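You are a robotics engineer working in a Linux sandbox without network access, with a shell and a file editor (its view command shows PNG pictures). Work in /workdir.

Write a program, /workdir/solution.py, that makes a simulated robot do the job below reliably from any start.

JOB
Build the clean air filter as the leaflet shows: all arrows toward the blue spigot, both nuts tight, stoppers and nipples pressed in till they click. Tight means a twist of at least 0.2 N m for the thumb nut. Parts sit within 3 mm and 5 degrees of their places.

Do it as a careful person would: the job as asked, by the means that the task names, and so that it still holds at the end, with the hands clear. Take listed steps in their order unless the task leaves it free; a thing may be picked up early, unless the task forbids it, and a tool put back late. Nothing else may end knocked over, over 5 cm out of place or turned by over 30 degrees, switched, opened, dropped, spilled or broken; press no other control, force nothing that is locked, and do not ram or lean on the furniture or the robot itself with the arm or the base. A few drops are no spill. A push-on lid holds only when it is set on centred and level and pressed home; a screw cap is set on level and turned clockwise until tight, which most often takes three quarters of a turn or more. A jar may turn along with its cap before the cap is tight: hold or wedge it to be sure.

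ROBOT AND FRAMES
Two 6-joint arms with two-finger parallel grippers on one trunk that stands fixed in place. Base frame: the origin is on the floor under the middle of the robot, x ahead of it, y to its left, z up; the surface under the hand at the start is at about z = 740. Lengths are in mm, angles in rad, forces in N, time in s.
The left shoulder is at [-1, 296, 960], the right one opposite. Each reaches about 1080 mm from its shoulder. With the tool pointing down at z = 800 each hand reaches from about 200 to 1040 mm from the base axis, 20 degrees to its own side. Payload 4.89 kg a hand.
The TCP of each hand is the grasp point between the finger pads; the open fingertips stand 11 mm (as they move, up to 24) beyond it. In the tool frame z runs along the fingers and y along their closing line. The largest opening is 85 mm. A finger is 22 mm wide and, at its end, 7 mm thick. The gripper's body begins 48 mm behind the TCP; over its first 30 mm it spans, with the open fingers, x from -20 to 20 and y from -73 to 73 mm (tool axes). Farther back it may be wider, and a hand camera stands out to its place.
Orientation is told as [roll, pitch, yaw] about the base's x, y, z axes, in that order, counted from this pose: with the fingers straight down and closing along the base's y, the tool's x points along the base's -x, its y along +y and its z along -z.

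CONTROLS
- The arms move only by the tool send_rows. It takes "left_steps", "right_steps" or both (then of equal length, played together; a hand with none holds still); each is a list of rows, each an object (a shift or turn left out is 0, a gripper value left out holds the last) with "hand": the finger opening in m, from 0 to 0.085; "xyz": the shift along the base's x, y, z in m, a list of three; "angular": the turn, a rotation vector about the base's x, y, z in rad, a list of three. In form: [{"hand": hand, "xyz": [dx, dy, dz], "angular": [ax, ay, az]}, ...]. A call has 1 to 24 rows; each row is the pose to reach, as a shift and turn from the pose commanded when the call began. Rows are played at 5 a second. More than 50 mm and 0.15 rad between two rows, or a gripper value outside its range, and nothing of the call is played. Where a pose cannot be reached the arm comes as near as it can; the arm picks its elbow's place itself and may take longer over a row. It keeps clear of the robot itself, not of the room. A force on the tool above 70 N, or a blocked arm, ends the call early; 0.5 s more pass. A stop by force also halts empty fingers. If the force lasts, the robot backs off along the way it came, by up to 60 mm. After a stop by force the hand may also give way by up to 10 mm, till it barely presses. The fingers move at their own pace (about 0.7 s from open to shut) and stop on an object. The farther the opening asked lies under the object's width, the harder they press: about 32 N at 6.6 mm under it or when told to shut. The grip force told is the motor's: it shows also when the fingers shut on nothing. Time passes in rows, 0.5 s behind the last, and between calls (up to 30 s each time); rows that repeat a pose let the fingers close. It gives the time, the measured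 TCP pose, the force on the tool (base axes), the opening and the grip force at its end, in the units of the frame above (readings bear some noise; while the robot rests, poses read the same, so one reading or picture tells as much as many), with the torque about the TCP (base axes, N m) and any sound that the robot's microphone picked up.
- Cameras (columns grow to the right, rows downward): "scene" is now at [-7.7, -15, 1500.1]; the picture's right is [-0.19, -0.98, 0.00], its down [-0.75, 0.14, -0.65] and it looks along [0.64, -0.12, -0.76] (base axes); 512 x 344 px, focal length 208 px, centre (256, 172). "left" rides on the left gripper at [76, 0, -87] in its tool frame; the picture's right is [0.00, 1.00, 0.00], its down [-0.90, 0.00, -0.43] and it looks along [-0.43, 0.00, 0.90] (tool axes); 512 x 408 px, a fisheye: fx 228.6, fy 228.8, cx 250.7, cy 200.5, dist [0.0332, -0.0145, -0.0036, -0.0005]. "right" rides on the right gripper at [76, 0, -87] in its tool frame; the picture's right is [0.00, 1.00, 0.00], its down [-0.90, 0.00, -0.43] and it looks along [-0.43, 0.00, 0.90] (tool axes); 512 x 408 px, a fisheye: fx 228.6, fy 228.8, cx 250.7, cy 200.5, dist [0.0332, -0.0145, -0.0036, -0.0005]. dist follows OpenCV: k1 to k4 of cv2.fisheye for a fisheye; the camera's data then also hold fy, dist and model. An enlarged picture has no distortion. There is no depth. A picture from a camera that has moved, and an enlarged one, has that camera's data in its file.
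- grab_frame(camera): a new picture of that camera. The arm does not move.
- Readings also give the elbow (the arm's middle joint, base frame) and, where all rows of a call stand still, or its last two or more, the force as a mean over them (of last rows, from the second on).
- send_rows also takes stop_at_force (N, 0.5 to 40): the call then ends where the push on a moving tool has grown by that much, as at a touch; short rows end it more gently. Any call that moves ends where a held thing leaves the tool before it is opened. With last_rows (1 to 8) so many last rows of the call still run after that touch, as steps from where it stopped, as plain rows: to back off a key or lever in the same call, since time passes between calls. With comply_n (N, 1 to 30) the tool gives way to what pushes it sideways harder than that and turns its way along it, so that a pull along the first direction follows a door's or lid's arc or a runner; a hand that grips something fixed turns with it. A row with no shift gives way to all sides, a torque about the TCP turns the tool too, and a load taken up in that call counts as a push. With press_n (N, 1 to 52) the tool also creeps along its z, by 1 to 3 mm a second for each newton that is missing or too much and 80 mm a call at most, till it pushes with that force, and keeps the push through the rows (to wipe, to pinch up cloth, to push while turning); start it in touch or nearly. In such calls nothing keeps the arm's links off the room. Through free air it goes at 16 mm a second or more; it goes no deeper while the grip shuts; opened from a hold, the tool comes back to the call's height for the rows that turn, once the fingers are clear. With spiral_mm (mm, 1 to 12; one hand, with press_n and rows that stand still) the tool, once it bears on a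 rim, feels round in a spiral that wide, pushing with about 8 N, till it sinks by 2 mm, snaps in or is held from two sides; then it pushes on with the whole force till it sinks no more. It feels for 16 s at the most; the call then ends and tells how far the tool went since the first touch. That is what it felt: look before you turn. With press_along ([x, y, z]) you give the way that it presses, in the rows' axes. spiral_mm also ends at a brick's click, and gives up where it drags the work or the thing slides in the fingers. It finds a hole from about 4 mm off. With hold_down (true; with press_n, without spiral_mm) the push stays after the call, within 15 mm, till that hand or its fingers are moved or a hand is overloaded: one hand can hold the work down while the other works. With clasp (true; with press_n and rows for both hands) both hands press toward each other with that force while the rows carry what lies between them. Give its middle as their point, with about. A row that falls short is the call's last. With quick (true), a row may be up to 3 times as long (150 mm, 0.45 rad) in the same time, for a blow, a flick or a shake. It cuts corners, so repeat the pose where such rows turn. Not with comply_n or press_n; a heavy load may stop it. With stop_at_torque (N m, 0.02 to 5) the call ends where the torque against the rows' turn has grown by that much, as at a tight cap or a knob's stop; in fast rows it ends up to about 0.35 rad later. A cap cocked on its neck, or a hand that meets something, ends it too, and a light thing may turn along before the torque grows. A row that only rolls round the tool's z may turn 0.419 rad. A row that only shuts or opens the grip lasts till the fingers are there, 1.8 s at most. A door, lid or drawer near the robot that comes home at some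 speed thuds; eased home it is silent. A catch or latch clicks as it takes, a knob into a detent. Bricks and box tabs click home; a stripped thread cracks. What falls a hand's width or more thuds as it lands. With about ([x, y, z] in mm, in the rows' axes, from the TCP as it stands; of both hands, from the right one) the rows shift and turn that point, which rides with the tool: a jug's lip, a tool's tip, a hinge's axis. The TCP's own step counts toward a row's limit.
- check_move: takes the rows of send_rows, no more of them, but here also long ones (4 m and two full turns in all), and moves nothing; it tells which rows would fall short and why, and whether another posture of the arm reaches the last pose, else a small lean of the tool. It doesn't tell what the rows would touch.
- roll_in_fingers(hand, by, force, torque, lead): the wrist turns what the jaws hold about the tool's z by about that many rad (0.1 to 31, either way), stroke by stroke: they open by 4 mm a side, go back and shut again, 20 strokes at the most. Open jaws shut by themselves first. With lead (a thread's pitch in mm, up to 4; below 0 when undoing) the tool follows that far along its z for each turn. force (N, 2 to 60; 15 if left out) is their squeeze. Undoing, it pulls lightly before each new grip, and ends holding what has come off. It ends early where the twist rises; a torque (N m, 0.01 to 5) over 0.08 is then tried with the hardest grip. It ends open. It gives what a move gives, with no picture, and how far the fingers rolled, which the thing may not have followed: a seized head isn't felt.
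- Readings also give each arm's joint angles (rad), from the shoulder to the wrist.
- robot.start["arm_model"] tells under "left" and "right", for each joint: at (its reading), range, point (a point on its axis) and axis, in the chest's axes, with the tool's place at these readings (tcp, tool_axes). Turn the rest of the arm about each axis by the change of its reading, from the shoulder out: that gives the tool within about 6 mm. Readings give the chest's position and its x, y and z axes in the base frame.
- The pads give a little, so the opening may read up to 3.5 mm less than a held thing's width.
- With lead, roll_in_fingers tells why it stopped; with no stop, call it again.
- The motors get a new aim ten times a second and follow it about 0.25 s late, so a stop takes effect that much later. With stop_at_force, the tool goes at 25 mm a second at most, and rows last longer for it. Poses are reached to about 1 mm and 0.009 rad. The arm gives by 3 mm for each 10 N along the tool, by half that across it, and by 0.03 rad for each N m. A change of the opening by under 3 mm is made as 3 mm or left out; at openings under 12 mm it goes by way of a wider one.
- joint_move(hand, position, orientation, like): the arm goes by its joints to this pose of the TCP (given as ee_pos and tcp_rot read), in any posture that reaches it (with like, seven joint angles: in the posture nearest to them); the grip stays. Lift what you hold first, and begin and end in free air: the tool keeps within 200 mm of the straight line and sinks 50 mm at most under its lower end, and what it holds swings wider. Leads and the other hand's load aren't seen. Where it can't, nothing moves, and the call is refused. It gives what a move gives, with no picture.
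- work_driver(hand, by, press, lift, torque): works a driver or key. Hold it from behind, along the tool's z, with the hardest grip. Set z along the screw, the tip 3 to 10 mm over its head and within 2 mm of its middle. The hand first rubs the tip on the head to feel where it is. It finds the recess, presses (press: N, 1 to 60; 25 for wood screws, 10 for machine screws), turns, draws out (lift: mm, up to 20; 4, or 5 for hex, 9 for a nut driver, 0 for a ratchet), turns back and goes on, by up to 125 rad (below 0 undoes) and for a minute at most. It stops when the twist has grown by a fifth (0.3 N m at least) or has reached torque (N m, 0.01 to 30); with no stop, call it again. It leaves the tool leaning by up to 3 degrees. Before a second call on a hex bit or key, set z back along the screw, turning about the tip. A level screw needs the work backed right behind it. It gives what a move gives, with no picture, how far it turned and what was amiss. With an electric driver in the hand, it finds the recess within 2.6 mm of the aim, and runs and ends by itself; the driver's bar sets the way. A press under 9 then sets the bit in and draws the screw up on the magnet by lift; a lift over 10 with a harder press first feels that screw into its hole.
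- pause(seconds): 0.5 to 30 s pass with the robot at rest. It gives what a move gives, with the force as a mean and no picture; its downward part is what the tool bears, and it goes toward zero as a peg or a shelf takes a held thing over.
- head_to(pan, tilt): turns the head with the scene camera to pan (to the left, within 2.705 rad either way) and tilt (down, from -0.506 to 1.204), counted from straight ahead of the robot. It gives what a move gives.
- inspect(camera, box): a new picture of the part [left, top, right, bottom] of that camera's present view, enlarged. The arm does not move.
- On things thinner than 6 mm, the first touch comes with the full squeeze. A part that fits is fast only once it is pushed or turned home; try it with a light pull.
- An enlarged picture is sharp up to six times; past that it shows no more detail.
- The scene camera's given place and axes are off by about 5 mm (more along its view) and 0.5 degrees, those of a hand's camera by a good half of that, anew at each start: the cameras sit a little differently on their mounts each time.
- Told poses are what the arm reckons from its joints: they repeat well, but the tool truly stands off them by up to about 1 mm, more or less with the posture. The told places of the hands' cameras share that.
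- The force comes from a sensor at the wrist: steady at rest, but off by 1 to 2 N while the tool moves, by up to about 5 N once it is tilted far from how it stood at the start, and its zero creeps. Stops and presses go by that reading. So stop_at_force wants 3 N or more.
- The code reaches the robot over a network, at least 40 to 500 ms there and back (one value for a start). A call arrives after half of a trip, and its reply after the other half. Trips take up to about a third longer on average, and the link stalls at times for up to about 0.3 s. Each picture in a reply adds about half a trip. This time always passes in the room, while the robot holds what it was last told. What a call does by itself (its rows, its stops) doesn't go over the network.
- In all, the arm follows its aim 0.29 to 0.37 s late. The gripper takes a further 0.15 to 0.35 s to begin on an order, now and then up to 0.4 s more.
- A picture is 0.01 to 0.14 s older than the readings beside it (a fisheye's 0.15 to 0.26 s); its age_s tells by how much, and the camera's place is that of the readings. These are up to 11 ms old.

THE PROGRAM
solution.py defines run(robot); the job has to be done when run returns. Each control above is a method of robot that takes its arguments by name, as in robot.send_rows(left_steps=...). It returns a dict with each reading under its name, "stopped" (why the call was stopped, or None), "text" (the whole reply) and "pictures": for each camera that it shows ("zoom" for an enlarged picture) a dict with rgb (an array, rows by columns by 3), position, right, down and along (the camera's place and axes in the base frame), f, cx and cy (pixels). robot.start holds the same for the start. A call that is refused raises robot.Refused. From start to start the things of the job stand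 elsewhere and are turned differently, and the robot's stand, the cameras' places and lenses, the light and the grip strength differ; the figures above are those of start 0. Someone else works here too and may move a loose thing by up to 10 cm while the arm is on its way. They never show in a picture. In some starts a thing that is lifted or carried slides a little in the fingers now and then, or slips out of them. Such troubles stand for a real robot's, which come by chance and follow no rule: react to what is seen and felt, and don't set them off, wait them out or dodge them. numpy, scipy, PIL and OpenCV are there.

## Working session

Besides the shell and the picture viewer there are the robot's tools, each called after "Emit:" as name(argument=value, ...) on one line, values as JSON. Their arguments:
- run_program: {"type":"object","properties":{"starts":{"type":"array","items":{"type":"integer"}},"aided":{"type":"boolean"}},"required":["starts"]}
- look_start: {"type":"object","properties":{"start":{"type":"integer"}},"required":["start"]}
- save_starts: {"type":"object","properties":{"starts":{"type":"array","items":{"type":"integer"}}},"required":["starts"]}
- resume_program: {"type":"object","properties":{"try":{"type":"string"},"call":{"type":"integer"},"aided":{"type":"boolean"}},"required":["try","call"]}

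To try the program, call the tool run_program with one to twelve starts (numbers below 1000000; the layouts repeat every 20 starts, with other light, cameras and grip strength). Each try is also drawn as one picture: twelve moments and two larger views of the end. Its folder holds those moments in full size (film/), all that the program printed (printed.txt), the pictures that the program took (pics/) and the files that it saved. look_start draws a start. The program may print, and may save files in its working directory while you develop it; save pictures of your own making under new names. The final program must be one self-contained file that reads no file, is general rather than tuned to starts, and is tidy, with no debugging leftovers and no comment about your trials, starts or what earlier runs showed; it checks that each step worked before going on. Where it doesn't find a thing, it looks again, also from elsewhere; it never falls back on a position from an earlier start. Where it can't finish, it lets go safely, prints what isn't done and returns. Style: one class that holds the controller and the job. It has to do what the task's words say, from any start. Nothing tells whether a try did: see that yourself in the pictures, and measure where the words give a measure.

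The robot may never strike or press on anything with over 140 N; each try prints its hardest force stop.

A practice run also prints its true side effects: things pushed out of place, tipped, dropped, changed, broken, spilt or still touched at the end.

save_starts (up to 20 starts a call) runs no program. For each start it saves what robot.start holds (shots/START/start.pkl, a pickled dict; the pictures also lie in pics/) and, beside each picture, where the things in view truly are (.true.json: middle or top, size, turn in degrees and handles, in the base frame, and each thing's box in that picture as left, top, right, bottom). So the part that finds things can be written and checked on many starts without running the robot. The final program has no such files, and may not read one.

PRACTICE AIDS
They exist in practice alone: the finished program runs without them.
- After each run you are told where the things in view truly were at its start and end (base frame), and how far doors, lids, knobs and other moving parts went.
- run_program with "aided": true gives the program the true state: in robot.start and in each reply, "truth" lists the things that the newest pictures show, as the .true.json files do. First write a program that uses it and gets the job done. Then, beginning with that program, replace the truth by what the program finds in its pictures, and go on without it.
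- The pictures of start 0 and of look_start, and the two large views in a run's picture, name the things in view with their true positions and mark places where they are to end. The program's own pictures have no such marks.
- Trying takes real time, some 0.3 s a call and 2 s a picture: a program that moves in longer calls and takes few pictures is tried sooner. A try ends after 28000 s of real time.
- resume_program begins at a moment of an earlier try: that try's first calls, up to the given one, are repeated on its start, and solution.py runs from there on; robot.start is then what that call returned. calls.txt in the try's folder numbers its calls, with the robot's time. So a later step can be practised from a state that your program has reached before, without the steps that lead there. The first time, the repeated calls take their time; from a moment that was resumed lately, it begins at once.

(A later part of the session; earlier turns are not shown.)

Emit:
run_program(starts=[3000,3001,3002,3003,3004,3005,3006,3007,3008,3009,3010,3011])

```text
start 3000: the program ran to its end; ended at 1187 s after 401 calls; force stops 0; side effects: none; picture: runs/025_start3000/film.png
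truly, at the start (base frame, mm): filter housing middle [715.0, -126.0, 783.0], turned -90.0 degrees; mesh guard middle [809.0, -261.0, 770.0], turned -28.0 degrees; coarse cartridge middle [790.0, 159.0, 770.0], turned 138.0 degrees; medium cartridge middle [588.0, -523.0, 770.0], turned 95.0 degrees; fine cartridge middle [784.0, 252.0, 770.0], turned -85.0 degrees; carbon cartridge middle [615.0, -404.0, 770.0], turned -173.0 degrees; absolute cartridge middle [513.0, 101.0, 770.0], turned -88.0 degrees; safety cartridge middle [674.0, -450.0, 770.0], turned 40.0 degrees; flow straightener middle [629.0, 106.0, 770.0], turned -12.0 degrees; housing cover middle [514.0, -121.0, 755.0], turned -92.0 degrees; blanking stopper middle [487.0, -370.0, 748.0], turned -51.0 degrees; blanking stopper middle [874.0, -410.0, 748.0], turned -24.0 degrees; pressure nipple middle [547.0, -402.0, 748.0], turned 82.0 degrees; pressure nipple middle [610.0, 245.0, 748.0], turned 55.0 degrees; blanking stopper middle [504.0, -434.0, 748.0], turned -75.0 degrees; thumb nut middle [434.0, -132.0, 747.0], turned -75.0 degrees
truly, at the end (base frame, mm): filter housing middle [714.0, -126.0, 783.0], turned -90.0 degrees; mesh guard middle [714.0, 7.0, 778.0], turned -90.0 degrees; coarse cartridge middle [714.0, -31.0, 778.0], turned -90.0 degrees; medium cartridge middle [715.0, -69.0, 778.0], turned -90.0 degrees; fine cartridge middle [714.0, -107.0, 778.0], turned -90.0 degrees; carbon cartridge middle [714.0, -145.0, 778.0], turned -90.0 degrees; absolute cartridge middle [714.0, -183.0, 778.0], turned -90.0 degrees; safety cartridge middle [714.0, -221.0, 778.0], turned -90.0 degrees; flow straightener middle [715.0, -259.0, 778.0], turned -90.0 degrees; housing cover middle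 [714.0, -127.0, 824.0], turned -90.0 degrees; blanking stopper middle [714.0, -13.0, 820.0], turned 129.0 degrees; blanking stopper middle [715.0, -241.0, 820.0], turned 154.0 degrees; pressure nipple middle [715.0, -165.0, 828.0], turned -90.0 degrees; pressure nipple middle [715.0, -203.0, 828.0], turned -42.0 degrees; blanking stopper middle [714.0, -51.0, 820.0], turned -89.0 degrees; thumb nut middle [714.0, 51.0, 824.0], turned -17.0 degrees
stopper: the fingers did not close on it
The filter is built.

start 3001: the program ran to its end; ended at 1217 s after 402 calls; force stops 0; side effects: none; picture: runs/025_start3001/film.png
truly, at the start (base frame, mm): filter housing middle [700.0, -80.0, 783.0], turned -90.0 degrees; mesh guard middle [631.0, -330.0, 770.0], turned -114.0 degrees; coarse cartridge middle [461.0, 252.0, 770.0], turned -173.0 degrees; medium cartridge middle [716.0, -344.0, 770.0], turned -152.0 degrees; fine cartridge middle [784.0, 69.0, 770.0], turned 25.0 degrees; carbon cartridge middle [747.0, -445.0, 770.0], turned -143.0 degrees; absolute cartridge middle [597.0, 153.0, 770.0], turned -119.0 degrees; safety cartridge middle [573.0, -517.0, 770.0], turned 85.0 degrees; flow straightener middle [805.0, 224.0, 770.0], turned 66.0 degrees; housing cover middle [505.0, -96.0, 755.0], turned -91.0 degrees; blanking stopper middle [583.0, -404.0, 748.0], turned 154.0 degrees; blanking stopper middle [632.0, 51.0, 748.0], turned 20.0 degrees; pressure nipple middle [741.0, 199.0, 748.0], turned -123.0 degrees; pressure nipple middle [790.0, -57.0, 748.0], turned 77.0 degrees; blanking stopper middle [429.0, -137.0, 748.0], turned -85.0 degrees; thumb nut middle [878.0, 183.0, 747.0], turned -68.0 degrees
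truly, at the end (base frame, mm): filter housing middle [700.0, -80.0, 783.0], turned -90.0 degrees; mesh guard middle [700.0, 53.0, 778.0], turned -90.0 degrees; coarse cartridge middle [700.0, 15.0, 778.0], turned -90.0 degrees; medium cartridge middle [700.0, -23.0, 778.0], turned -90.0 degrees; fine cartridge middle [700.0, -61.0, 778.0], turned -90.0 degrees; carbon cartridge middle [700.0, -99.0, 778.0], turned -90.0 degrees; absolute cartridge middle [700.0, -137.0, 778.0], turned -90.0 degrees; safety cartridge middle [699.0, -175.0, 778.0], turned -90.0 degrees; flow straightener middle [700.0, -213.0, 778.0], turned -90.0 degrees; housing cover middle [700.0, -80.0, 824.0], turned -90.0 degrees; blanking stopper middle [700.0, -194.0, 820.0], turned -177.0 degrees; blanking stopper middle [701.0, 34.0, 820.0], turned 129.0 degrees; pressure nipple middle [700.0, -118.0, 828.0], turned -127.0 degrees; pressure nipple middle [700.0, -156.0, 828.0], turned -104.0 degrees; blanking stopper middle [701.0, -4.0, 820.0], turned -71.0 degrees; thumb nut middle [701.0, 97.0, 824.0], turned 157.0 degrees
The filter is built.

start 3002: the program ran to its end; ended at 1158 s after 398 calls; force stops 0; side effects: none; picture: runs/025_start3002/film.png
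truly, at the start (base frame, mm): filter housing middle [700.0, -130.0, 783.0], turned -90.0 degrees; mesh guard middle [578.0, -301.0, 770.0], turned 120.0 degrees; coarse cartridge middle [704.0, 171.0, 770.0], turned -32.0 degrees; medium cartridge middle [498.0, -551.0, 770.0], turned 64.0 degrees; fine cartridge middle [858.0, 191.0, 770.0], turned 133.0 degrees; carbon cartridge middle [565.0, -422.0, 770.0], turned -108.0 degrees; absolute cartridge middle [504.0, 208.0, 770.0], turned -120.0 degrees; safety cartridge middle [714.0, -535.0, 770.0], turned 119.0 degrees; flow straightener middle [801.0, 6.0, 770.0], turned 169.0 degrees; housing cover middle [448.0, -222.0, 755.0], turned -87.0 degrees; blanking stopper middle [523.0, -44.0, 748.0], turned 149.0 degrees; blanking stopper middle [653.0, 124.0, 748.0], turned 4.0 degrees; pressure nipple middle [509.0, 46.0, 748.0], turned -135.0 degrees; pressure nipple middle [611.0, 85.0, 748.0], turned -84.0 degrees; blanking stopper middle [797.0, -239.0, 748.0], turned -134.0 degrees; thumb nut middle [565.0, 126.0, 747.0], turned 65.0 degrees
truly, at the end (base frame, mm): filter housing middle [699.0, -130.0, 783.0], turned -90.0 degrees; mesh guard middle [699.0, 3.0, 778.0], turned -90.0 degrees; coarse cartridge middle [699.0, -35.0, 778.0], turned -90.0 degrees; medium cartridge middle [699.0, -73.0, 778.0], turned -90.0 degrees; fine cartridge middle [699.0, -110.0, 778.0], turned -90.0 degrees; carbon cartridge middle [699.0, -149.0, 778.0], turned -90.0 degrees; absolute cartridge middle [699.0, -186.0, 778.0], turned -90.0 degrees; safety cartridge middle [699.0, -225.0, 778.0], turned -90.0 degrees; flow straightener middle [699.0, -263.0, 778.0], turned -90.0 degrees; housing cover middle [698.0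, -129.0, 824.0], turned -90.0 degrees; blanking stopper middle [699.0, -53.0, 820.0], turned -169.0 degrees; blanking stopper middle [699.0, -15.0, 820.0], turned 128.0 degrees; pressure nipple middle [698.0, -167.0, 828.0], turned -89.0 degrees; pressure nipple middle [698.0, -205.0, 828.0], turned -120.0 degrees; blanking stopper middle [698.0, -243.0, 820.0], turned 173.0 degrees; thumb nut middle [699.0, 47.0, 824.0], turned -45.0 degrees
The filter is built.

start 3003: the program ran to its end; ended at 1127 s after 401 calls; force stops 0; side effects: none; picture: runs/025_start3003/film.png
truly, at the start (base frame, mm): filter housing middle [654.0, -76.0, 783.0], turned -90.0 degrees; mesh guard middle [555.0, -484.0, 770.0], turned 52.0 degrees; coarse cartridge middle [571.0, 341.0, 770.0], turned -109.0 degrees; medium cartridge middle [507.0, -316.0, 770.0], turned -142.0 degrees; fine cartridge middle [753.0, -64.0, 770.0], turned -165.0 degrees; carbon cartridge middle [394.0, -308.0, 770.0], turned -70.0 degrees; absolute cartridge middle [571.0, 197.0, 770.0], turned 178.0 degrees; safety cartridge middle [678.0, -411.0, 770.0], turned 167.0 degrees; flow straightener middle [689.0, 252.0, 770.0], turned -2.0 degrees; housing cover middle [420.0, -71.0, 755.0], turned -94.0 degrees; blanking stopper middle [753.0, 167.0, 748.0], turned 11.0 degrees; blanking stopper middle [530.0, -217.0, 748.0], turned 139.0 degrees; pressure nipple middle [545.0, 109.0, 748.0], turned 172.0 degrees; pressure nipple middle [736.0, 107.0, 748.0], turned -172.0 degrees; blanking stopper middle [799.0, -356.0, 748.0], turned -60.0 degrees; thumb nut middle [750.0, 348.0, 747.0], turned -55.0 degrees
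truly, at the end (base frame, mm): filter housing middle [654.0, -76.0, 783.0], turned -90.0 degrees; mesh guard middle [655.0, 57.0, 778.0], turned -90.0 degrees; coarse cartridge middle [654.0, 20.0, 778.0], turned -90.0 degrees; medium cartridge middle [654.0, -18.0, 778.0], turned -91.0 degrees; fine cartridge middle [653.0, -56.0, 778.0], turned -90.0 degrees; carbon cartridge middle [654.0, -94.0, 778.0], turned -90.0 degrees; absolute cartridge middle [654.0, -132.0, 778.0], turned -90.0 degrees; safety cartridge middle [653.0, -171.0, 778.0], turned -90.0 degrees; flow straightener middle [652.0, -209.0, 778.0], turned -90.0 degrees; housing cover middle [654.0, -75.0, 824.0], turned -90.0 degrees; blanking stopper middle [654.0, 39.0, 820.0], turned 113.0 degrees; blanking stopper middle [653.0, -189.0, 820.0], turned 177.0 degrees; pressure nipple middle [654.0, -113.0, 828.0], turned -91.0 degrees; pressure nipple middle [653.0, -151.0, 828.0], turned -75.0 degrees; blanking stopper middle [654.0, 1.0, 820.0], turned -33.0 degrees; thumb nut middle [655.0, 101.0, 824.0], turned 124.0 degrees
The filter is built.

start 3004: the program ran to its end; ended at 1229 s after 428 calls; force stops 0; side effects: none; picture: runs/025_start3004/film.png
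truly, at the start (base frame, mm): filter housing middle [750.0, -80.0, 783.0], turned -90.0 degrees; mesh guard middle [626.0, -470.0, 770.0], turned 101.0 degrees; coarse cartridge middle [559.0, 196.0, 770.0], turned 53.0 degrees; medium cartridge middle [700.0, -407.0, 770.0], turned -28.0 degrees; fine cartridge middle [481.0, 72.0, 770.0], turned 118.0 degrees; carbon cartridge middle [692.0, -483.0, 770.0], turned -35.0 degrees; absolute cartridge middle [943.0, 332.0, 770.0], turned 58.0 degrees; safety cartridge middle [856.0, -341.0, 770.0], turned -162.0 degrees; flow straightener middle [839.0, -179.0, 770.0], turned 25.0 degrees; housing cover middle [535.0, -160.0, 755.0], turned 80.0 degrees; blanking stopper middle [693.0, -337.0, 748.0], turned 139.0 degrees; blanking stopper middle [618.0, 181.0, 748.0], turned 125.0 degrees; pressure nipple middle [642.0, -262.0, 748.0], turned 101.0 degrees; pressure nipple middle [731.0, 194.0, 748.0], turned 179.0 degrees; blanking stopper middle [855.0, -233.0, 748.0], turned 18.0 degrees; thumb nut middle [587.0, 318.0, 747.0], turned 57.0 degrees
truly, at the end (base frame, mm): filter housing middle [750.0, -80.0, 783.0], turned -90.0 degrees; mesh guard middle [750.0, 53.0, 778.0], turned -90.0 degrees; coarse cartridge middle [750.0, 15.0, 778.0], turned -90.0 degrees; medium cartridge middle [750.0, -23.0, 778.0], turned -90.0 degrees; fine cartridge middle [750.0, -61.0, 778.0], turned -90.0 degrees; carbon cartridge middle [750.0, -99.0, 778.0], turned -90.0 degrees; absolute cartridge middle [750.0, -137.0, 778.0], turned -90.0 degrees; safety cartridge middle [749.0, -175.0, 778.0], turned -90.0 degrees; flow straightener middle [750.0, -213.0, 778.0], turned -91.0 degrees; housing cover middle [750.0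, -81.0, 824.0], turned -90.0 degrees; blanking stopper middle [750.0, -195.0, 820.0], turned -154.0 degrees; blanking stopper middle [750.0, 33.0, 820.0], turned -154.0 degrees; pressure nipple middle [750.0, -119.0, 828.0], turned -91.0 degrees; pressure nipple middle [750.0, -157.0, 828.0], turned -89.0 degrees; blanking stopper middle [750.0, -5.0, 820.0], turned -46.0 degrees; thumb nut middle [750.0, -257.0, 824.0], turned 165.0 degrees
The filter is built.

start 3005: the program ran to its end; ended at 1045 s after 419 calls; force stops 0; side effects: none; picture: runs/025_start3005/film.png
truly, at the start (base frame, mm): filter housing middle [707.0, -141.0, 783.0], turned -92.0 degrees; mesh guard middle [824.0, -526.0, 770.0], turned -164.0 degrees; coarse cartridge middle [611.0, 232.0, 770.0], turned -135.0 degrees; medium cartridge middle [683.0, -494.0, 770.0], turned 85.0 degrees; fine cartridge middle [526.0, 149.0, 770.0], turned 101.0 degrees; carbon cartridge middle [556.0, -352.0, 770.0], turned -101.0 degrees; absolute cartridge middle [586.0, 90.0, 770.0], turned 167.0 degrees; safety cartridge middle [591.0, -280.0, 770.0], turned 126.0 degrees; flow straightener middle [721.0, 300.0, 770.0], turned 133.0 degrees; housing cover middle [500.0, -130.0, 755.0], turned -90.0 degrees; blanking stopper middle [806.0, -315.0, 748.0], turned -52.0 degrees; blanking stopper middle [528.0, -408.0, 748.0], turned 112.0 degrees; pressure nipple middle [718.0, -410.0, 748.0], turned 64.0 degrees; pressure nipple middle [476.0, 106.0, 748.0], turned -42.0 degrees; blanking stopper middle [658.0, -392.0, 748.0], turned 174.0 degrees; thumb nut middle [429.0, 18.0, 747.0], turned -10.0 degrees
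truly, at the end (base frame, mm): filter housing middle [707.0, -141.0, 783.0], turned -92.0 degrees; mesh guard middle [799.0, -466.0, 770.0], turned -180.0 degrees; coarse cartridge middle [611.0, 232.0, 770.0], turned -135.0 degrees; medium cartridge middle [683.0, -494.0, 770.0], turned 85.0 degrees; fine cartridge middle [526.0, 149.0, 770.0], turned 101.0 degrees; carbon cartridge middle [556.0, -352.0, 770.0], turned -101.0 degrees; absolute cartridge middle [586.0, 90.0, 770.0], turned 167.0 degrees; safety cartridge middle [591.0, -280.0, 770.0], turned 126.0 degrees; flow straightener middle [721.0, 300.0, 770.0], turned 133.0 degrees; housing cover middle [500.0, -130.0, 755.0], turned -90.0 degrees; blanking stopper middle [806.0, -315.0, 748.0], turned -52.0 degrees; blanking stopper middle [528.0, -408.0, 748.0], turned 112.0 degrees; pressure nipple middle [476.0, 106.0, 748.0], turned -42.0 degrees; blanking stopper middle [658.0, -392.0, 748.0], turned 174.0 degrees; thumb nut middle [429.0, 18.0, 747.0], turned -10.0 degrees; thumb nut middle [428.0, -69.0, 747.0], turned 94.0 degrees
mesh guard: it is not seen between the fingers
mesh guard: it is not seen between the fingers
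mesh guard: it is not seen between the fingers
mesh guard: it is not seen between the fingers
mesh guard: it is not seen between the fingers
mesh guard: it is not seen between the fingers
mesh guard: it is not seen between the fingers
mesh guard: it is not seen between the fingers
mesh guard: it is not seen between the fingers
mesh guard: it is not seen between the fingers
mesh guard: it is not seen between the fingers
mesh guard: it is not seen between the fingers
mesh guard: it is not seen between the fingers
mesh guard: it is not seen between the fingers
gave up on the mesh guard
Not done: mesh guard, coarse cartridge, medium cartridge, fine cartridge, carbon cartridge, absolute cartridge, safety cartridge, flow straightener, cover, thumb nut, thumb nut, stopper, stopper, stopper, red nipple, blue nipple.

start 3006: the program ran to its end; ended at 1415 s after 408 calls; force stops 0; side effects: none; picture: runs/025_start3006/film.png
truly, at the start (base frame, mm): filter housing middle [700.0, -80.0, 783.0], turned -90.0 degrees; mesh guard middle [617.0, -493.0, 770.0], turned 108.0 degrees; coarse cartridge middle [605.0, 251.0, 770.0], turned 36.0 degrees; medium cartridge middle [814.0, -370.0, 770.0], turned 99.0 degrees; fine cartridge middle [761.0, 239.0, 770.0], turned -26.0 degrees; carbon cartridge middle [500.0, -394.0, 770.0], turned 134.0 degrees; absolute cartridge middle [448.0, 108.0, 770.0], turned -172.0 degrees; safety cartridge middle [779.0, -151.0, 770.0], turned 11.0 degrees; flow straightener middle [786.0, -27.0, 770.0], turned 178.0 degrees; housing cover middle [513.0, -92.0, 755.0], turned -90.0 degrees; blanking stopper middle [517.0, -328.0, 748.0], turned -157.0 degrees; blanking stopper middle [566.0, -422.0, 748.0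], turned -50.0 degrees; pressure nipple middle [695.0, 193.0, 748.0], turned -170.0 degrees; pressure nipple middle [799.0, 80.0, 748.0], turned 62.0 degrees; blanking stopper middle [604.0, -343.0, 748.0], turned -179.0 degrees; thumb nut middle [615.0, 152.0, 747.0], turned 72.0 degrees
truly, at the end (base frame, mm): filter housing middle [700.0, -80.0, 783.0], turned -90.0 degrees; mesh guard middle [700.0, 53.0, 778.0], turned -90.0 degrees; coarse cartridge middle [700.0, 15.0, 778.0], turned -90.0 degrees; medium cartridge middle [700.0, -23.0, 778.0], turned -90.0 degrees; fine cartridge middle [700.0, -61.0, 778.0], turned -90.0 degrees; carbon cartridge middle [700.0, -99.0, 778.0], turned -90.0 degrees; absolute cartridge middle [700.0, -137.0, 778.0], turned -90.0 degrees; safety cartridge middle [699.0, -175.0, 778.0], turned -90.0 degrees; flow straightener middle [699.0, -213.0, 778.0], turned -90.0 degrees; housing cover middle [700.0, -79.0, 824.0], turned -90.0 degrees; blanking stopper middle [701.0, -3.0, 820.0], turned -151.0 degrees; blanking stopper middle [700.0, -193.0, 820.0], turned 110.0 degrees; pressure nipple middle [700.0, -117.0, 828.0], turned -91.0 degrees; pressure nipple middle [700.0, -155.0, 828.0], turned -77.0 degrees; blanking stopper middle [701.0, 35.0, 820.0], turned 16.0 degrees; thumb nut middle [700.0, 97.0, 824.0], turned -57.0 degrees
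The filter is built.

start 3007: the program ran to its end; ended at 2240 s after 781 calls; force stops 0; side effects: none; picture: runs/025_start3007/film.png
truly, at the start (base frame, mm): filter housing middle [700.0, -80.0, 783.0], turned -90.0 degrees; mesh guard middle [522.0, -398.0, 770.0], turned 81.0 degrees; coarse cartridge middle [545.0, 326.0, 770.0], turned -153.0 degrees; medium cartridge middle [838.0, -322.0, 770.0], turned 97.0 degrees; fine cartridge middle [587.0, 242.0, 770.0], turned -13.0 degrees; carbon cartridge middle [786.0, -201.0, 770.0], turned 79.0 degrees; absolute cartridge middle [504.0, 256.0, 770.0], turned -36.0 degrees; safety cartridge middle [679.0, -400.0, 770.0], turned 75.0 degrees; flow straightener middle [557.0, 121.0, 770.0], turned -107.0 degrees; housing cover middle [461.0, -90.0, 755.0], turned -90.0 degrees; blanking stopper middle [530.0, -132.0, 748.0], turned -91.0 degrees; blanking stopper middle [541.0, 72.0, 748.0], turned -18.0 degrees; pressure nipple middle [633.0, -30.0, 748.0], turned -73.0 degrees; pressure nipple middle [652.0, 239.0, 748.0], turned 156.0 degrees; blanking stopper middle [582.0, -519.0, 748.0], turned -136.0 degrees; thumb nut middle [805.0, 159.0, 747.0], turned -173.0 degrees
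truly, at the end (base frame, mm): filter housing middle [700.0, -80.0, 783.0], turned -90.0 degrees; mesh guard middle [700.0, 53.0, 778.0], turned -90.0 degrees; coarse cartridge middle [699.0, 15.0, 778.0], turned -90.0 degrees; medium cartridge middle [700.0, -23.0, 778.0], turned -90.0 degrees; fine cartridge middle [700.0, -61.0, 778.0], turned -90.0 degrees; carbon cartridge middle [700.0, -99.0, 778.0], turned -90.0 degrees; absolute cartridge middle [700.0, -137.0, 778.0], turned -90.0 degrees; safety cartridge middle [700.0, -175.0, 778.0], turned -90.0 degrees; flow straightener middle [700.0, -213.0, 778.0], turned -90.0 degrees; housing cover middle [700.0, -81.0, 824.0], turned -90.0 degrees; blanking stopper middle [700.0, -5.0, 820.0], turned -69.0 degrees; blanking stopper middle [699.0, 33.0, 820.0], turned 119.0 degrees; pressure nipple middle [549.0, 142.0, 748.0], turned 89.0 degrees; pressure nipple middle [652.0, 239.0, 748.0], turned 156.0 degrees; thumb nut middle [700.0, 97.0, 824.0], turned -115.0 degrees; thumb nut middle [700.0, -257.0, 824.0], turned 111.0 degrees
stopper: stopped in row 12 (right hand): the held thing left the tool; the commanded pose is now the measured one
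red nipple: it has slid too far in the fingers
red nipple: it has slid too far in the fingers
red nipple: it has slid too far in the fingers
red nipple: it has slid too far in the fingers
red nipple: it has slid too far in the fingers
red nipple: it has slid too far in the fingers
red nipple: it has slid too far in the fingers
red nipple: it has slid too far in the fingers
red nipple: it has slid too far in the fingers
red nipple: it has slid too far in the fingers
red nipple: it has slid too far in the fingers
red nipple: it has slid too far in the fingers
red nipple: it has slid too far in the fingers
gave up on the red nipple
Not done: red nipple, blue nipple.

start 3008: the program ran to its end; ended at 1437 s after 466 calls; force stops 0; side effects: none; picture: runs/025_start3008/film.png
truly, at the start (base frame, mm): filter housing middle [738.0, -147.0, 783.0], turned -89.0 degrees; mesh guard middle [483.0, -224.0, 770.0], turned 158.0 degrees; coarse cartridge middle [516.0, 181.0, 770.0], turned -41.0 degrees; medium cartridge middle [639.0, -528.0, 770.0], turned 67.0 degrees; fine cartridge middle [796.0, 116.0, 770.0], turned -139.0 degrees; carbon cartridge middle [862.0, -464.0, 770.0], turned 57.0 degrees; absolute cartridge middle [589.0, 187.0, 770.0], turned -106.0 degrees; safety cartridge middle [737.0, -555.0, 770.0], turned 119.0 degrees; flow straightener middle [684.0, 154.0, 770.0], turned -78.0 degrees; housing cover middle [550.0, -130.0, 755.0], turned -90.0 degrees; blanking stopper middle [809.0, -396.0, 748.0], turned 50.0 degrees; blanking stopper middle [733.0, 112.0, 748.0], turned -68.0 degrees; pressure nipple middle [477.0, -88.0, 748.0], turned 133.0 degrees; blanking stopper middle [568.0, -357.0, 748.0], turned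 -33.0 degrees; thumb nut middle [707.0, 253.0, 747.0], turned -177.0 degrees; thumb nut middle [824.0, -98.0, 747.0], turned 177.0 degrees
truly, at the end (base frame, mm): filter housing middle [738.0, -147.0, 783.0], turned -89.0 degrees; mesh guard middle [736.0, -14.0, 778.0], turned -89.0 degrees; coarse cartridge middle [736.0, -52.0, 778.0], turned -89.0 degrees; medium cartridge middle [737.0, -89.0, 778.0], turned -89.0 degrees; fine cartridge middle [738.0, -128.0, 778.0], turned -89.0 degrees; carbon cartridge middle [738.0, -166.0, 778.0], turned -89.0 degrees; absolute cartridge middle [739.0, -203.0, 778.0], turned -89.0 degrees; safety cartridge middle [740.0, -241.0, 778.0], turned -89.0 degrees; flow straightener middle [740.0, -279.0, 778.0], turned -89.0 degrees; housing cover middle [739.0, -146.0, 824.0], turned -89.0 degrees; blanking stopper middle [737.0, -70.0, 820.0], turned -78.0 degrees; blanking stopper middle [736.0, -32.0, 820.0], turned -103.0 degrees; pressure nipple middle [739.0, -184.0, 828.0], turned -75.0 degrees; pressure nipple middle [740.0, -222.0, 828.0], turned -148.0 degrees; blanking stopper middle [741.0, -260.0, 820.0], turned 112.0 degrees; thumb nut middle [741.0, -324.0, 824.0], turned -66.0 degrees
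red nipple: stopped in row 13 (right hand): the held thing left the tool; the commanded pose is now the measured one
blue nipple: the fingers did not close on it
The filter is built.

start 3009: the program ran to its end; ended at 1383 s after 454 calls; force stops 0; side effects: none; picture: runs/025_start3009/film.png
truly, at the start (base frame, mm): filter housing middle [696.0, -196.0, 783.0], turned -84.0 degrees; mesh guard middle [735.0, -456.0, 770.0], turned 2.0 degrees; coarse cartridge middle [794.0, -34.0, 770.0], turned -179.0 degrees; medium cartridge middle [592.0, -620.0, 770.0], turned 77.0 degrees; fine cartridge middle [587.0, 56.0, 770.0], turned -47.0 degrees; carbon cartridge middle [662.0, -460.0, 770.0], turned 35.0 degrees; absolute cartridge middle [647.0, 71.0, 770.0], turned 174.0 degrees; safety cartridge middle [573.0, -495.0, 770.0], turned 103.0 degrees; flow straightener middle [620.0, 189.0, 770.0], turned 108.0 degrees; housing cover middle [500.0, -180.0, 755.0], turned -90.0 degrees; blanking stopper middle [435.0, -184.0, 748.0], turned 146.0 degrees; blanking stopper middle [534.0, -448.0, 748.0], turned -21.0 degrees; pressure nipple middle [591.0, -418.0, 748.0], turned 56.0 degrees; pressure nipple middle [573.0, -22.0, 748.0], turned 159.0 degrees; blanking stopper middle [794.0, -456.0, 748.0], turned 89.0 degrees; thumb nut middle [724.0, 79.0, 747.0], turned 131.0 degrees
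truly, at the end (base frame, mm): filter housing middle [696.0, -196.0, 783.0], turned -84.0 degrees; mesh guard middle [683.0, -64.0, 778.0], turned -84.0 degrees; coarse cartridge middle [687.0, -102.0, 778.0], turned -84.0 degrees; medium cartridge middle [690.0, -140.0, 778.0], turned -84.0 degrees; fine cartridge middle [694.0, -177.0, 778.0], turned -84.0 degrees; carbon cartridge middle [698.0, -215.0, 778.0], turned -85.0 degrees; absolute cartridge middle [702.0, -253.0, 778.0], turned -84.0 degrees; safety cartridge middle [706.0, -291.0, 778.0], turned -84.0 degrees; flow straightener middle [709.0, -329.0, 778.0], turned -84.0 degrees; housing cover middle [697.0, -196.0, 824.0], turned -84.0 degrees; blanking stopper middle [685.0, -83.0, 820.0], turned -85.0 degrees; blanking stopper middle [708.0, -309.0, 820.0], turned -79.0 degrees; pressure nipple middle [700.0, -234.0, 828.0], turned -121.0 degrees; pressure nipple middle [704.0, -272.0, 828.0], turned -105.0 degrees; blanking stopper middle [689.0, -120.0, 820.0], turned 86.0 degrees; thumb nut middle [679.0, -20.0, 824.0], turned 3.0 degrees
stopper: it slipped out of the fingers
The filter is built.

start 3010: the program ran to its end; ended at 1157 s after 401 calls; force stops 0; side effects: none; picture: runs/025_start3010/film.png
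truly, at the start (base frame, mm): filter housing middle [639.0, -86.0, 783.0], turned -92.0 degrees; mesh guard middle [440.0, -417.0, 770.0], turned 51.0 degrees; coarse cartridge middle [690.0, 208.0, 770.0], turned -124.0 degrees; medium cartridge middle [809.0, -345.0, 770.0], turned 107.0 degrees; fine cartridge middle [549.0, 183.0, 770.0], turned -65.0 degrees; carbon cartridge middle [768.0, -267.0, 770.0], turned 174.0 degrees; absolute cartridge middle [735.0, 5.0, 770.0], turned -117.0 degrees; safety cartridge middle [633.0, -473.0, 770.0], turned -175.0 degrees; flow straightener middle [454.0, 180.0, 770.0], turned 115.0 degrees; housing cover middle [430.0, -119.0, 755.0], turned 98.0 degrees; blanking stopper middle [476.0, 311.0, 748.0], turned 164.0 degrees; blanking stopper middle [533.0, -261.0, 748.0], turned -42.0 degrees; pressure nipple middle [428.0, 116.0, 748.0], turned 66.0 degrees; pressure nipple middle [733.0, 78.0, 748.0], turned -147.0 degrees; blanking stopper middle [630.0, -343.0, 748.0], turned -21.0 degrees; thumb nut middle [761.0, -151.0, 747.0], turned 78.0 degrees
truly, at the end (base frame, mm): filter housing middle [638.0, -86.0, 783.0], turned -92.0 degrees; mesh guard middle [643.0, 47.0, 778.0], turned -91.0 degrees; coarse cartridge middle [641.0, 9.0, 778.0], turned -92.0 degrees; fine cartridge middle [639.0, -67.0, 778.0], turned -92.0 degrees; carbon cartridge middle [638.0, -105.0, 778.0], turned -92.0 degrees; absolute cartridge middle [636.0, -144.0, 778.0], turned -92.0 degrees; safety cartridge middle [635.0, -181.0, 778.0], turned -92.0 degrees; flow straightener middle [634.0, -219.0, 778.0], turned -92.0 degrees; housing cover middle [639.0, -86.0, 824.0], turned -92.0 degrees; blanking stopper middle [635.0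, -200.0, 820.0], turned -56.0 degrees; blanking stopper middle [643.0, 28.0, 820.0], turned 127.0 degrees; pressure nipple middle [637.0, -124.0, 828.0], turned -92.0 degrees; pressure nipple middle [636.0, -162.0, 828.0], turned 118.0 degrees; blanking stopper middle [641.0, -10.0, 820.0], turned 86.0 degrees; thumb nut middle [644.0, 91.0, 824.0], turned 127.0 degrees; thumb nut middle [633.0, -263.0, 824.0], turned 165.0 degrees
The filter is built.

start 3011: the program ran to its end; ended at 1216 s after 401 calls; force stops 0; side effects: none; picture: runs/025_start3011/film.png
truly, at the start (base frame, mm): filter housing middle [600.0, -180.0, 783.0], turned -90.0 degrees; mesh guard middle [695.0, -474.0, 770.0], turned -143.0 degrees; coarse cartridge middle [591.0, 84.0, 770.0], turned -88.0 degrees; medium cartridge middle [472.0, -472.0, 770.0], turned -178.0 degrees; fine cartridge middle [468.0, 234.0, 770.0], turned -9.0 degrees; carbon cartridge middle [767.0, -616.0, 770.0], turned 136.0 degrees; absolute cartridge middle [783.0, 151.0, 770.0], turned 123.0 degrees; safety cartridge middle [490.0, -394.0, 770.0], turned -126.0 degrees; flow straightener middle [416.0, 146.0, 770.0], turned -139.0 degrees; housing cover middle [392.0, -186.0, 755.0], turned -91.0 degrees; blanking stopper middle [684.0, -225.0, 748.0], turned 132.0 degrees; blanking stopper middle [325.0, -53.0, 748.0], turned 33.0 degrees; pressure nipple middle [684.0, -140.0, 748.0], turned -88.0 degrees; pressure nipple middle [581.0, 165.0, 748.0], turned 157.0 degrees; blanking stopper middle [616.0, -503.0, 748.0], turned -156.0 degrees; thumb nut middle [450.0, 70.0, 747.0], turned 18.0 degrees
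truly, at the end (base frame, mm): filter housing middle [599.0, -180.0, 783.0], turned -90.0 degrees; mesh guard middle [599.0, -47.0, 778.0], turned -90.0 degrees; coarse cartridge middle [599.0, -85.0, 778.0], turned -90.0 degrees; medium cartridge middle [600.0, -123.0, 778.0], turned -90.0 degrees; fine cartridge middle [599.0, -161.0, 778.0], turned -90.0 degrees; carbon cartridge middle [599.0, -199.0, 778.0], turned -90.0 degrees; absolute cartridge middle [599.0, -237.0, 778.0], turned -90.0 degrees; safety cartridge middle [599.0, -275.0, 778.0], turned -90.0 degrees; flow straightener middle [599.0, -313.0, 778.0], turned -91.0 degrees; housing cover middle [599.0, -180.0, 824.0], turned -90.0 degrees; blanking stopper middle [600.0, -104.0, 820.0], turned -149.0 degrees; pressure nipple middle [599.0, -218.0, 828.0], turned -105.0 degrees; pressure nipple middle [599.0, -256.0, 828.0], turned -110.0 degrees; blanking stopper middle [599.0, -294.0, 820.0], turned 109.0 degrees; thumb nut middle [599.0, -357.0, 824.0], turned -137.0 degrees; thumb nut middle [600.0, -3.0, 824.0], turned 166.0 degrees
medium cartridge: stopped in row 3 (right hand): the held thing left the tool; the commanded pose is now the measured one
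cover: it slipped out of the fingers
stopper: the fingers did not close on it
The filter is built.
```

```bash
cd /workdir; cat t60.py; ls runs/025_start3005/pics | grep png | sed -n 15,60p | tr '\n' ' '; echo; ls runs/025_start3007/pics | grep png | tail -75 | tr '\n' ' '; sed -n 48,110p runs/025_start3005/calls.txt | cut -c1-150
```

```text
import sys,glob,os
from PIL import Image, ImageDraw
ims=[]
for run in sys.argv[1:]:
    run,_,idx=run.partition(':')
    d=glob.glob(f'runs/{run}')[0]
    fs=sorted(glob.glob(d+'/pics/*.png'))
    for i in (idx or '-3').split(','):
        f=fs[int(i)] if int(i)<0 else glob.glob(d+f'/pics/{int(i):03d}_*.png')[0]
        im=Image.open(f).convert('RGB'); im.thumbnail((400,400)); ImageDraw.Draw(im).text((4,4),d[-4:]+' '+os.path.basename(f),fill='yellow'); ims.append(im)
W=4; H=(len(ims)+W-1)//W
S=Image.new('RGB',(400*W,400*H))
for i,im in enumerate(ims): S.paste(im,(400*(i%W),400*(i//W)))
S.save('v/a.png')
032_right.png 034_right.png 037_right.png 039_right.png 042_zoom.png 045_zoom.png 048_zoom.png 051_zoom.png 054_zoom.png 058_zoom.png 062_zoom.png 066_zoom.png 068_zoom.png 077_right.png 078_zoom.png 082_zoom.png 090_right.png 093_zoom.png 095_zoom.png 097_zoom.png 101_zoom.png 108_right.png 109_zoom.png 112_zoom.png 120_right.png 123_zoom.png 125_zoom.png 127_zoom.png 130_zoom.png 136_right.png 137_zoom.png 141_zoom.png 149_right.png 151_zoom.png 154_zoom.png 156_zoom.png 159_zoom.png 161_zoom.png 168_right.png 169_zoom.png 173_zoom.png 182_right.png 184_zoom.png 186_zoom.png 188_zoom.png 191_zoom.png 
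577_zoom.png 578_zoom.png 581_zoom.png 589_zoom.png 591_zoom.png 594_zoom.png 596_zoom.png 598_zoom.png 601_zoom.png 607_zoom.png 608_zoom.png 611_zoom.png 619_zoom.png 621_zoom.png 625_zoom.png 627_zoom.png 629_zoom.png 632_zoom.png 638_zoom.png 639_zoom.png 642_zoom.png 651_zoom.png 653_zoom.png 656_zoom.png 658_zoom.png 661_zoom.png 664_zoom.png 672_zoom.png 673_zoom.png 676_zoom.png 685_zoom.png 687_zoom.png 690_zoom.png 692_zoom.png 694_zoom.png 698_zoom.png 704_zoom.png 705_zoom.png 708_zoom.png 715_zoom.png 717_zoom.png 720_zoom.png 722_zoom.png 724_zoom.png 727_zoom.png 735_zoom.png 736_zoom.png 740_zoom.png 749_zoom.png 751_zoom.png 754_zoom.png 756_zoom.png 758_zoom.png 761_zoom.png 769_zoom.png 770_zoom.png 773_zoom.png 783_zoom.png 785_zoom.png 788_zoom.png 790_zoom.png 792_zoom.png 795_zoom.png 802_zoom.png 803_zoom.png 806_zoom.png 813_zoom.png 815_zoom.png 818_zoom.png 820_zoom.png 822_zoom.png 826_zoom.png 834_zoom.png 835_zoom.png 838_zoom.png 48 135.8 s send_rows
49 137.2 s send_rows
50 137.4 s inspect
51 140.3 s send_rows
52 140.5 s inspect
53 142.1 s send_rows
54 144.7 s send_rows
55 146.3 s send_rows
56 148.5 s send_rows
57 154.5 s send_rows
58 155.4 s send_rows
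59 155.6 s grab_frame
60 156.1 s inspect
61 157.9 s send_rows
62 163.3 s send_rows
63 163.5 s inspect
64 165.2 s send_rows
65 168.0 s send_rows
66 169.3 s send_rows
67 170.9 s send_rows
68 172.3 s send_rows
69 177.3 s send_rows
70 177.5 s grab_frame
71 182.1 s send_rows
72 182.3 s inspect
73 187.9 s send_rows
74 188.0 s inspect
75 191.6 s send_rows
76 191.8 s inspect
77 204.6 s send_rows
78 204.8 s inspect
79 206.9 s send_rows
80 209.5 s send_rows
81 210.9 s send_rows
82 213.1 s send_rows
83 218.4 s send_rows
84 218.6 s grab_frame
85 219.0 s inspect
86 220.9 s send_rows
87 226.3 s send_rows
88 226.5 s inspect
89 228.1 s send_rows
90 231.0 s send_rows
91 232.4 s send_rows
92 234.2 s send_rows
93 235.6 s send_rows
94 240.3 s send_rows
95 240.4 s grab_frame
96 245.0 s send_rows
97 245.2 s inspect
98 250.8 s send_rows
99 250.9 s inspect
100 254.5 s send_rows
101 254.7 s inspect
102 268.3 s send_rows
103 268.5 s inspect
104 270.7 s send_rows
105 273.2 s send_rows
106 274.6 s send_rows
107 276.8 s send_rows
108 282.1 s send_rows
109 282.3 s grab_frame
110 282.7 s inspect
```

```bash
cd /workdir; cat src/30_vision.py; sed -n 1,192p src/20_models.py | grep -n -A32 "def cartridge_edges\|def frame_edges" | head -90
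```

```text
# ---------------------------------------------------------------- pictures

def project(pic, points):
    """The pixels at which points of the base frame show in a picture."""
    c = (points - pic.pose[:3, 3]) @ pic.pose[:3, :3]
    if pic.dist is None:
        scale = 1 / np.maximum(c[..., 2], 1.0)
    else:
        r = np.maximum(np.hypot(c[..., 0], c[..., 1]), 1e-9)
        theta = np.minimum(np.arctan2(r, c[..., 2]), 1.4)
        scale = theta * np.polyval([*pic.dist[::-1], 1], theta ** 2) / r
    return c[..., :2] * scale[..., None] * pic.focal + pic.centre


def in_view(pic, points, boxes=()):
    """Which points fall inside the picture and are hidden neither by the hand nor by the boxes."""
    uv, eye = project(pic, points), pic.pose[:3, 3]
    inside = ((uv > 3) & (uv < np.array(pic.rgb.shape[1::-1]) - 4)).all(-1)
    inside &= unit(points - eye) @ pic.pose[:3, 2] > 0.48
    return inside & ~hidden(points, eye, [*pic.hand_boxes, *boxes])


def sample(image, uv):
    flat = uv.reshape(-1, 2).astype(np.float32)
    rows = np.resize(flat, (len(flat) // 1024 + 1, 1024, 2))
    values = cv2.remap(image, rows, None, cv2.INTER_LINEAR)
    return values.reshape(-1, *image.shape[2:])[:len(flat)].reshape(*uv.shape[:-1], *image.shape[2:])


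def colours_at(pic, points):
    return sample(pic.rgb, project(pic, points))


def edge_field(rgb, blur):
    """For each pixel the strength (0 to 1) of a sharp edge, as a vector at twice the angle of its normal."""
    smooth = cv2.GaussianBlur(rgb, (0, 0), blur)
    gx, gy = cv2.Scharr(smooth, -1, 1, 0, scale=1 / 32), cv2.Scharr(smooth, -1, 0, 1, scale=1 / 32)
    doubled = np.stack([(gx * gx - gy * gy).sum(-1), 2 * (gx * gy).sum(-1)], -1)
    power = np.linalg.norm(doubled, axis=-1) + 1e-6
    strength = np.sqrt(power)
    noise = 2.5 * np.median(strength[smooth.sum(-1) > 20]) + 0.2
    window = np.ones((2 * round(1.5 * blur) + 1,) * 2, np.uint8)
    wide = np.ones((2 * round(4 * blur) + 1,) * 2, np.uint8)
    ridge = strength - cv2.morphologyEx(strength, cv2.MORPH_OPEN, wide)
    peak = cv2.GaussianBlur(cv2.dilate(ridge, window), (0, 0), blur)
    return doubled * (ridge / (peak + noise) / power)[..., None]


def edge_response(pic, uv, normals, blur=1.0):
    if blur not in pic.fields:
        pic.fields[blur] = edge_field(pic.rgb, blur)
    field = sample(pic.fields[blur], uv)
    nx, ny = normals[..., 0], normals[..., 1]
    return field[..., 0] * (nx * nx - ny * ny) + field[..., 1] * 2 * nx * ny


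def visible_edges(pic, edges, pose, boxes=()):
    rows = edges(apply(inv(pose), pic.pose[:3, 3]))
    return rows[in_view(pic, apply(pose, rows[:, :3]), boxes)]


def draw_edges(pic, rows, poses):
    """Pixels and normals of model edges, for one pose or a stack of poses."""
    turned = np.swapaxes(poses[..., :3, :3], -1, -2)
    points = rows[:, :3] @ turned + poses[..., None, :3, 3]
    uv = project(pic, points)
    along = unit(project(pic, points + 0.2 * rows[:, 3:] @ turned) - uv)
    return uv, along[..., ::-1] * [1, -1]


def nearest_edges(pic, uv, normals, reach):
    """For each point, the offset along its normal to the most likely edge, and that edge's strength."""
    offsets = np.arange(-np.ceil(2 * reach) - 1, np.ceil(2 * reach) + 1.5)
    response = edge_response(pic, uv[:, None] + offsets[:, None] * normals[:, None], normals[:, None])
    left, mid, right = response[:, :-2], response[:, 1:-1], response[:, 2:]
    peaks = np.where((mid >= left) & (mid > right), np.maximum(mid, 0), 0)
    i, k = np.arange(len(uv)), (peaks * np.exp(-0.5 * (offsets[1:-1] / reach) ** 2)).argmax(1)
    bend = np.minimum(left[i, k] - 2 * mid[i, k] + right[i, k], -1e-6)
    return offsets[1:-1][k] + np.clip(0.5 * (left[i, k] - right[i, k]) / bend, -1, 1), peaks[i, k]


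def adjust(pics, draw, spread, reach):
    """Finds the parameters that lay draw(parameters) on the pictures' edges; spread is their prior deviation.

    Returns them and the share of the drawn edges that the pictures confirm.
    """
    spread = np.asarray(spread, float)
    free, x = np.flatnonzero(spread), np.zeros(len(spread))
    for reach in np.geomspace(max(reach, 1.5), 1.5, 7):
        drawn = draw(x)
        uv, normals = (np.vstack(column) for column in zip(*drawn))
        found = [nearest_edges(pic, *d, reach) for pic, d in zip(pics, drawn)]
        offset, strength = (np.concatenate(column) for column in zip(*found))
        moved = [np.vstack([d[0] for d in draw(x + 0.01 * np.eye(len(x))[i])]) for i in free]
        slope = np.stack([((m - uv) * normals).sum(1) / 0.01 for m in moved], 1)
        step, prior = np.zeros(len(free)), spread[free] ** -2.0
        for _ in range(6):
            weight = 0.3 * strength ** 2 / (1 + ((offset - slope @ step) / reach) ** 2) ** 2
            pull = slope.T @ (weight * offset) - prior * x[free]
            step = np.linalg.solve(slope.T * weight @ slope + np.diag(prior), pull)
        x[free] += step
    return x, float(np.mean(np.minimum(strength / 0.4, 1) * np.exp(-0.5 * ((offset - slope @ step) / 1.3) ** 2)))


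FLAT = (10, 10, 0, 0, 0, 10)


def fit(pics, edges, pose, spread=FLAT, reach=2.0, axes=np.eye(3), boxes=()):
    """Refines a pose that is right to about reach mm. Returns it and its score from 0 to 1."""
    seen = [(pic, visible_edges(pic, edges, pose, boxes)) for pic in pics]
    seen = [(pic, rows) for pic, rows in seen if len(rows) > 15]
    if not seen:
        return pose, 0.0
    pixels = max(reach * pic.focal[0] / distance(pic.pose, pose) for pic, _ in seen)
    step, score = adjust([pic for pic, _ in seen],
                         lambda x: [draw_edges(pic, rows, nudged(pose, x, axes)) for pic, rows in seen], spread, pixels)
    return nudged(pose, step, axes), score


def best_fit(fits):
    """Of pairs of a pose and a score, the one with the highest score."""
    return max(fits, key=lambda pair: pair[1], default=(None, 0.0))


def best_of(pics, edges, pose, steps, blur, axes=np.eye(3), boxes=()):
    """Of the poses that the steps lead to, the one whose edges the pictures show best, and how well."""
    poses = np.array([nudged(pose, np.array(step, float), axes) for step in steps])
    total, count = np.zeros(len(poses)), 50 * len(pics)
    for pic in pics:
        rows = visible_edges(pic, edges, pose, boxes)
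        if len(rows):
            rows = rows[::len(rows) // 150 + 1]
            total, count = total + edge_response(pic, *draw_edges(pic, rows, poses), blur).sum(1), count + len(rows)
    return poses[total.argmax()], total.max() / count


def track(pics, edges, pose, limits, axes=np.eye(3), boxes=()):
    """Like fit, for a pose that may be off by up to the limits. Where these are wide, a grid is searched first."""
    lines = [np.linspace(-limit, limit, 2 * round(limit / step) + 1) if limit > 4 else [0]
             for limit, step in zip(limits, (1.5, 1.5, 1.5, 4, 4, 4))]
    guess, _ = best_of(pics, edges, pose, list(product(*lines)), 2.0, axes, boxes)
    near, far = (fit(pics, edges, start, np.divide(limits, 3), 1.5, axes, boxes) for start in (pose, guess))
    return far if far[1] > near[1] + 0.05 else near


def plane_grid(middle, radius, z, res):
    steps = np.arange(-radius, radius, res)
    ys, xs = np.meshgrid(steps, steps, indexing="ij")
    return np.stack([middle[0] + xs, middle[1] + ys, 0 * xs + z], -1)


def plane_edges(pics, middle, radius, z, res, boxes=()):
    """The edges that the pictures show on the level plane at z, as complex numbers on a grid."""
    grid = plane_grid(middle, radius, z, res)
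    field, views = np.zeros(grid.shape[:2], np.complex64), np.zeros(grid.shape[:2], np.float32)
    for pic in pics:
        coarse = in_view(pic, grid[2::4, 2::4], boxes).astype(np.uint8)
        seen = cv2.erode(cv2.resize(coarse, grid.shape[:2], interpolation=cv2.INTER_NEAREST), np.ones((3, 3)))
        if seen.sum() > 100:
            pixel = abs(pic.pose[2, 3] - z) / pic.focal[0]
            image = sample(cv2.GaussianBlur(pic.rgb, (0, 0), max(0.4 * res / pixel, 0.3)), project(pic, grid))
            field += edge_field(image, 1.0) @ [1, 1j] * seen
            views += seen
    return Thing(grid=grid, res=res, field=field / np.maximum(views, 1))


def match(plane, rows, yaws, count):
    """Searches a plane for a flat edge pattern. Returns up to count poses with their scores, the best first."""
    side, res = len(plane.grid), plane.res
    size = fft.next_fast_len(side + int(np.abs(rows[:, :2]).max() * 1.2 / res))
    spectrum = fft.fft2(plane.field, (size, size))
    best, best_yaw = np.zeros((side, side), np.float32), np.zeros((side, side))
    for yaw in yaws:
        spin = np.exp(1j * np.radians(yaw))
        where, along = (rows[:, 0] + 1j * rows[:, 1]) * spin / res, (rows[:, 3] + 1j * rows[:, 4]) * spin
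        pattern = np.zeros((size, size), np.complex64)
        np.add.at(pattern, (np.rint(where.imag).astype(int), np.rint(where.real).astype(int)), -along ** 2 / len(rows))
        score = fft.ifft2(spectrum * fft.fft2(pattern).conj()).real[:side, :side]
        best_yaw[score > best] = yaw
        best = np.maximum(best, score)
    peaks = np.argwhere((best == cv2.dilate(best, np.ones((2 * round(5 / res) + 1,) * 2))) & (best > 0.1))
    peaks = sorted(map(tuple, peaks), key=lambda peak: -best[peak])[:count]
    return [(shift(*plane.grid[peak]) @ turn(Z, best_yaw[peak]), best[peak]) for peak in peaks]


def picture_of(shot, mount=np.eye(4), tool=None, opening=85):
    """A camera's picture, with the camera's pose corrected by the error of its mount."""
    pose = shift(*shot["position"])
    pose[:3, :3] = Rotation.from_matrix(np.stack([shot["right"], shot["down"], shot["along"]], 1)).as_matrix()
    hand = [] if tool is None else placed_boxes(tool, finger_boxes(opening) + PALM_BOXES)
    dist = shot.get("dist")
    return Thing(rgb=shot["rgb"].astype(np.float32), pose=pose @ mount, dist=dist, fields={},
                 focal=np.array([shot["f"], shot.get("fy", shot["f"])]),
                 centre=np.array([shot["cx"], shot["cy"]]) - (0.5 if dist is None else 0.7),
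                 hand_boxes=swollen(hand, 0.8))


def locate(pics, edges, middle, radius, z, res, yaws):
    """The pose and the score of the best fit of a level, flat edge model anywhere around the middle."""
    rows = edges(500 * Z)
    guesses = match(plane_edges(pics, middle, radius, z, res), rows[rows[:, 2] == 0], yaws, 4)
    return best_fit(fit(pics, edges, guess, reach=2.5 * res) for guess, _ in guesses)


72:def frame_edges(eye):
73-    """A cartridge's edges without the arrow, but with the window and the seams of its frame."""
74-    rows = [cuboid_edges(CARTRIDGE_HALF, eye, 2.5)]
75-    x, y = np.sign(eye[:2]) * CARTRIDGE_HALF[:2]
76-    if abs(unit(eye - x * X)[0]) > 0.3:
77-        rows.append(polyline([(x, -23.5, -26), (x, 23.5, -26), (x, 23.5, 26), (x, -23.5, 26)], 0, 4))
78-    if unit(eye - y * Y)[1] * np.sign(y) > 0.3:
79-        rows += [polyline([(-7, y), (7, y)], z, 2, closed=False) for z in (-26, 26)]
80-    return np.vstack(rows)
81-
82-
83:def cartridge_edges(eye):
84-    body = cuboid_edges(CARTRIDGE_HALF, eye, 2.0)
85-    return np.vstack([body, polyline(ARROW, 30, 0.7)]) if unit(eye - 30 * Z)[2] > 0.15 else body
86-
87-
88-def nut_edges(eye):
89-    return lathe_edges(NUT, eye, [(15, 4.27)] if eye[2] > 7 else [(0, 4.15), (0, 8), (5, 12.45)])
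90-
91-
92-def stopper_edges(eye):
93-    return lathe_edges(STOPPER[:-1], eye, STOPPER[-1:]) if unit(eye)[2] > 0.6 else lathe_edges(STOPPER, eye)
94-
95-
96-def nipple_edges(eye):
97-    return lathe_edges(NIPPLE, eye, [(29.2, 1.75), NIPPLE[-1], STOPPER[-1]] if unit(eye)[2] > 0.6 else [])
98-
99-
100-def cover_edges(eye=None):
101-    rings = [(u, r) for u in STUDS for r in (5.7, 8.0)]
102-    rings += [(u, r) for u in (*STOPPER_HOLES, *NIPPLE_HOLES.values()) for r in (5.3, 7.5)]
103-    rings += [(u, 12.6) for u in NIPPLE_HOLES.values()]
104-    gasket = [rectangle(190.5, 33, -6.5, 4), rectangle(185.2, 28.5, -7.8, 4)]
105-    return np.vstack([*(circle(r, 0, 1.5, u) for u, r in rings), polyline(COVER_ARROW, 0, 1.5), *gasket])
106-
107-
108-def housing_edges(eye=None):
109-    rows = [rectangle(192, 34, 0, 3), rectangle(162, 28.7, 0, 3)]
110-    return np.vstack(rows + [polyline([(u, -30), (u, 30)], 0, 2, closed=False) for u in (-192, -162, 162, 192)])
111-
112-
113-def block_edges(eye=None):
114-    return np.vstack([rectangle(100, 20, 0, 4)] + [circle(5, 0, 3, u) for u in (-80, -40, 0, 40, 80)])
115-
```

```bash
cd /workdir; python t60.py 025_start3005:68,77,78,82,109,137,169,173; cp v/a.png v/b.png; python t60.py 025_start3007:601,607,608,611,639,673,705,736; cat runs/025_start3005/pics/078_zoom.json | head -c 900; ls runs/025_start3005 runs/025_start3007; grep -n "" runs/025_start3007/calls.txt | sed -n 440,480p | cut -c1-60 | tr '\n' ';'
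```

```text
{"position": [606.3, -2.0, 969.8], "right": [0.0499, 0.9988, -0.0002], "down": [0.7609, -0.0379, 0.6477], "along": [0.6469, -0.0326, -0.7619], "f": 747.9, "cx": 270.0, "cy": 183.0, "age_s": 0.223}runs/025_start3005:
calls.txt
film
film.png
pics
printed.txt
solution.py

runs/025_start3007:
calls.txt
film
film.png
pics
printed.txt
solution.py
440:440 1360.3 s inspect;441:441 1366.4 s send_rows;442:442 1368.0 s send_rows;443:443 1368.3 s inspect;444:444 1372.2 s send_rows;445:445 1372.5 s inspect;446:446 1377.9 s send_rows;447:447 1378.3 s inspect;448:448 1391.4 s send_rows;449:449 1393.0 s send_rows;450:450 1393.4 s inspect;451:451 1395.2 s send_rows;452:452 1396.6 s send_rows;453:453 1400.9 s send_rows;454:454 1402.7 s send_rows;455:455 1405.1 s send_rows;456:456 1410.6 s send_rows;457:457 1410.9 s inspect;458:458 1411.5 s inspect;459:459 1413.4 s send_rows;460:460 1418.8 s send_rows;461:461 1419.2 s inspect;462:462 1421.0 s send_rows;463:463 1422.3 s send_rows;464:464 1423.8 s send_rows;465:465 1426.8 s send_rows;466:466 1428.4 s send_rows;467:467 1430.2 s send_rows;468:468 1431.8 s send_rows;469:469 1435.6 s send_rows;470:470 1436.0 s inspect;471:471 1439.9 s send_rows;472:472 1440.3 s inspect;473:473 1446.3 s send_rows;474:474 1447.9 s send_rows;475:475 1448.3 s inspect;476:476 1452.1 s send_rows;477:477 1452.5 s inspect;478:478 1457.8 s send_rows;479:479 1458.2 s inspect;480:480 1471.1 s send_rows;
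```

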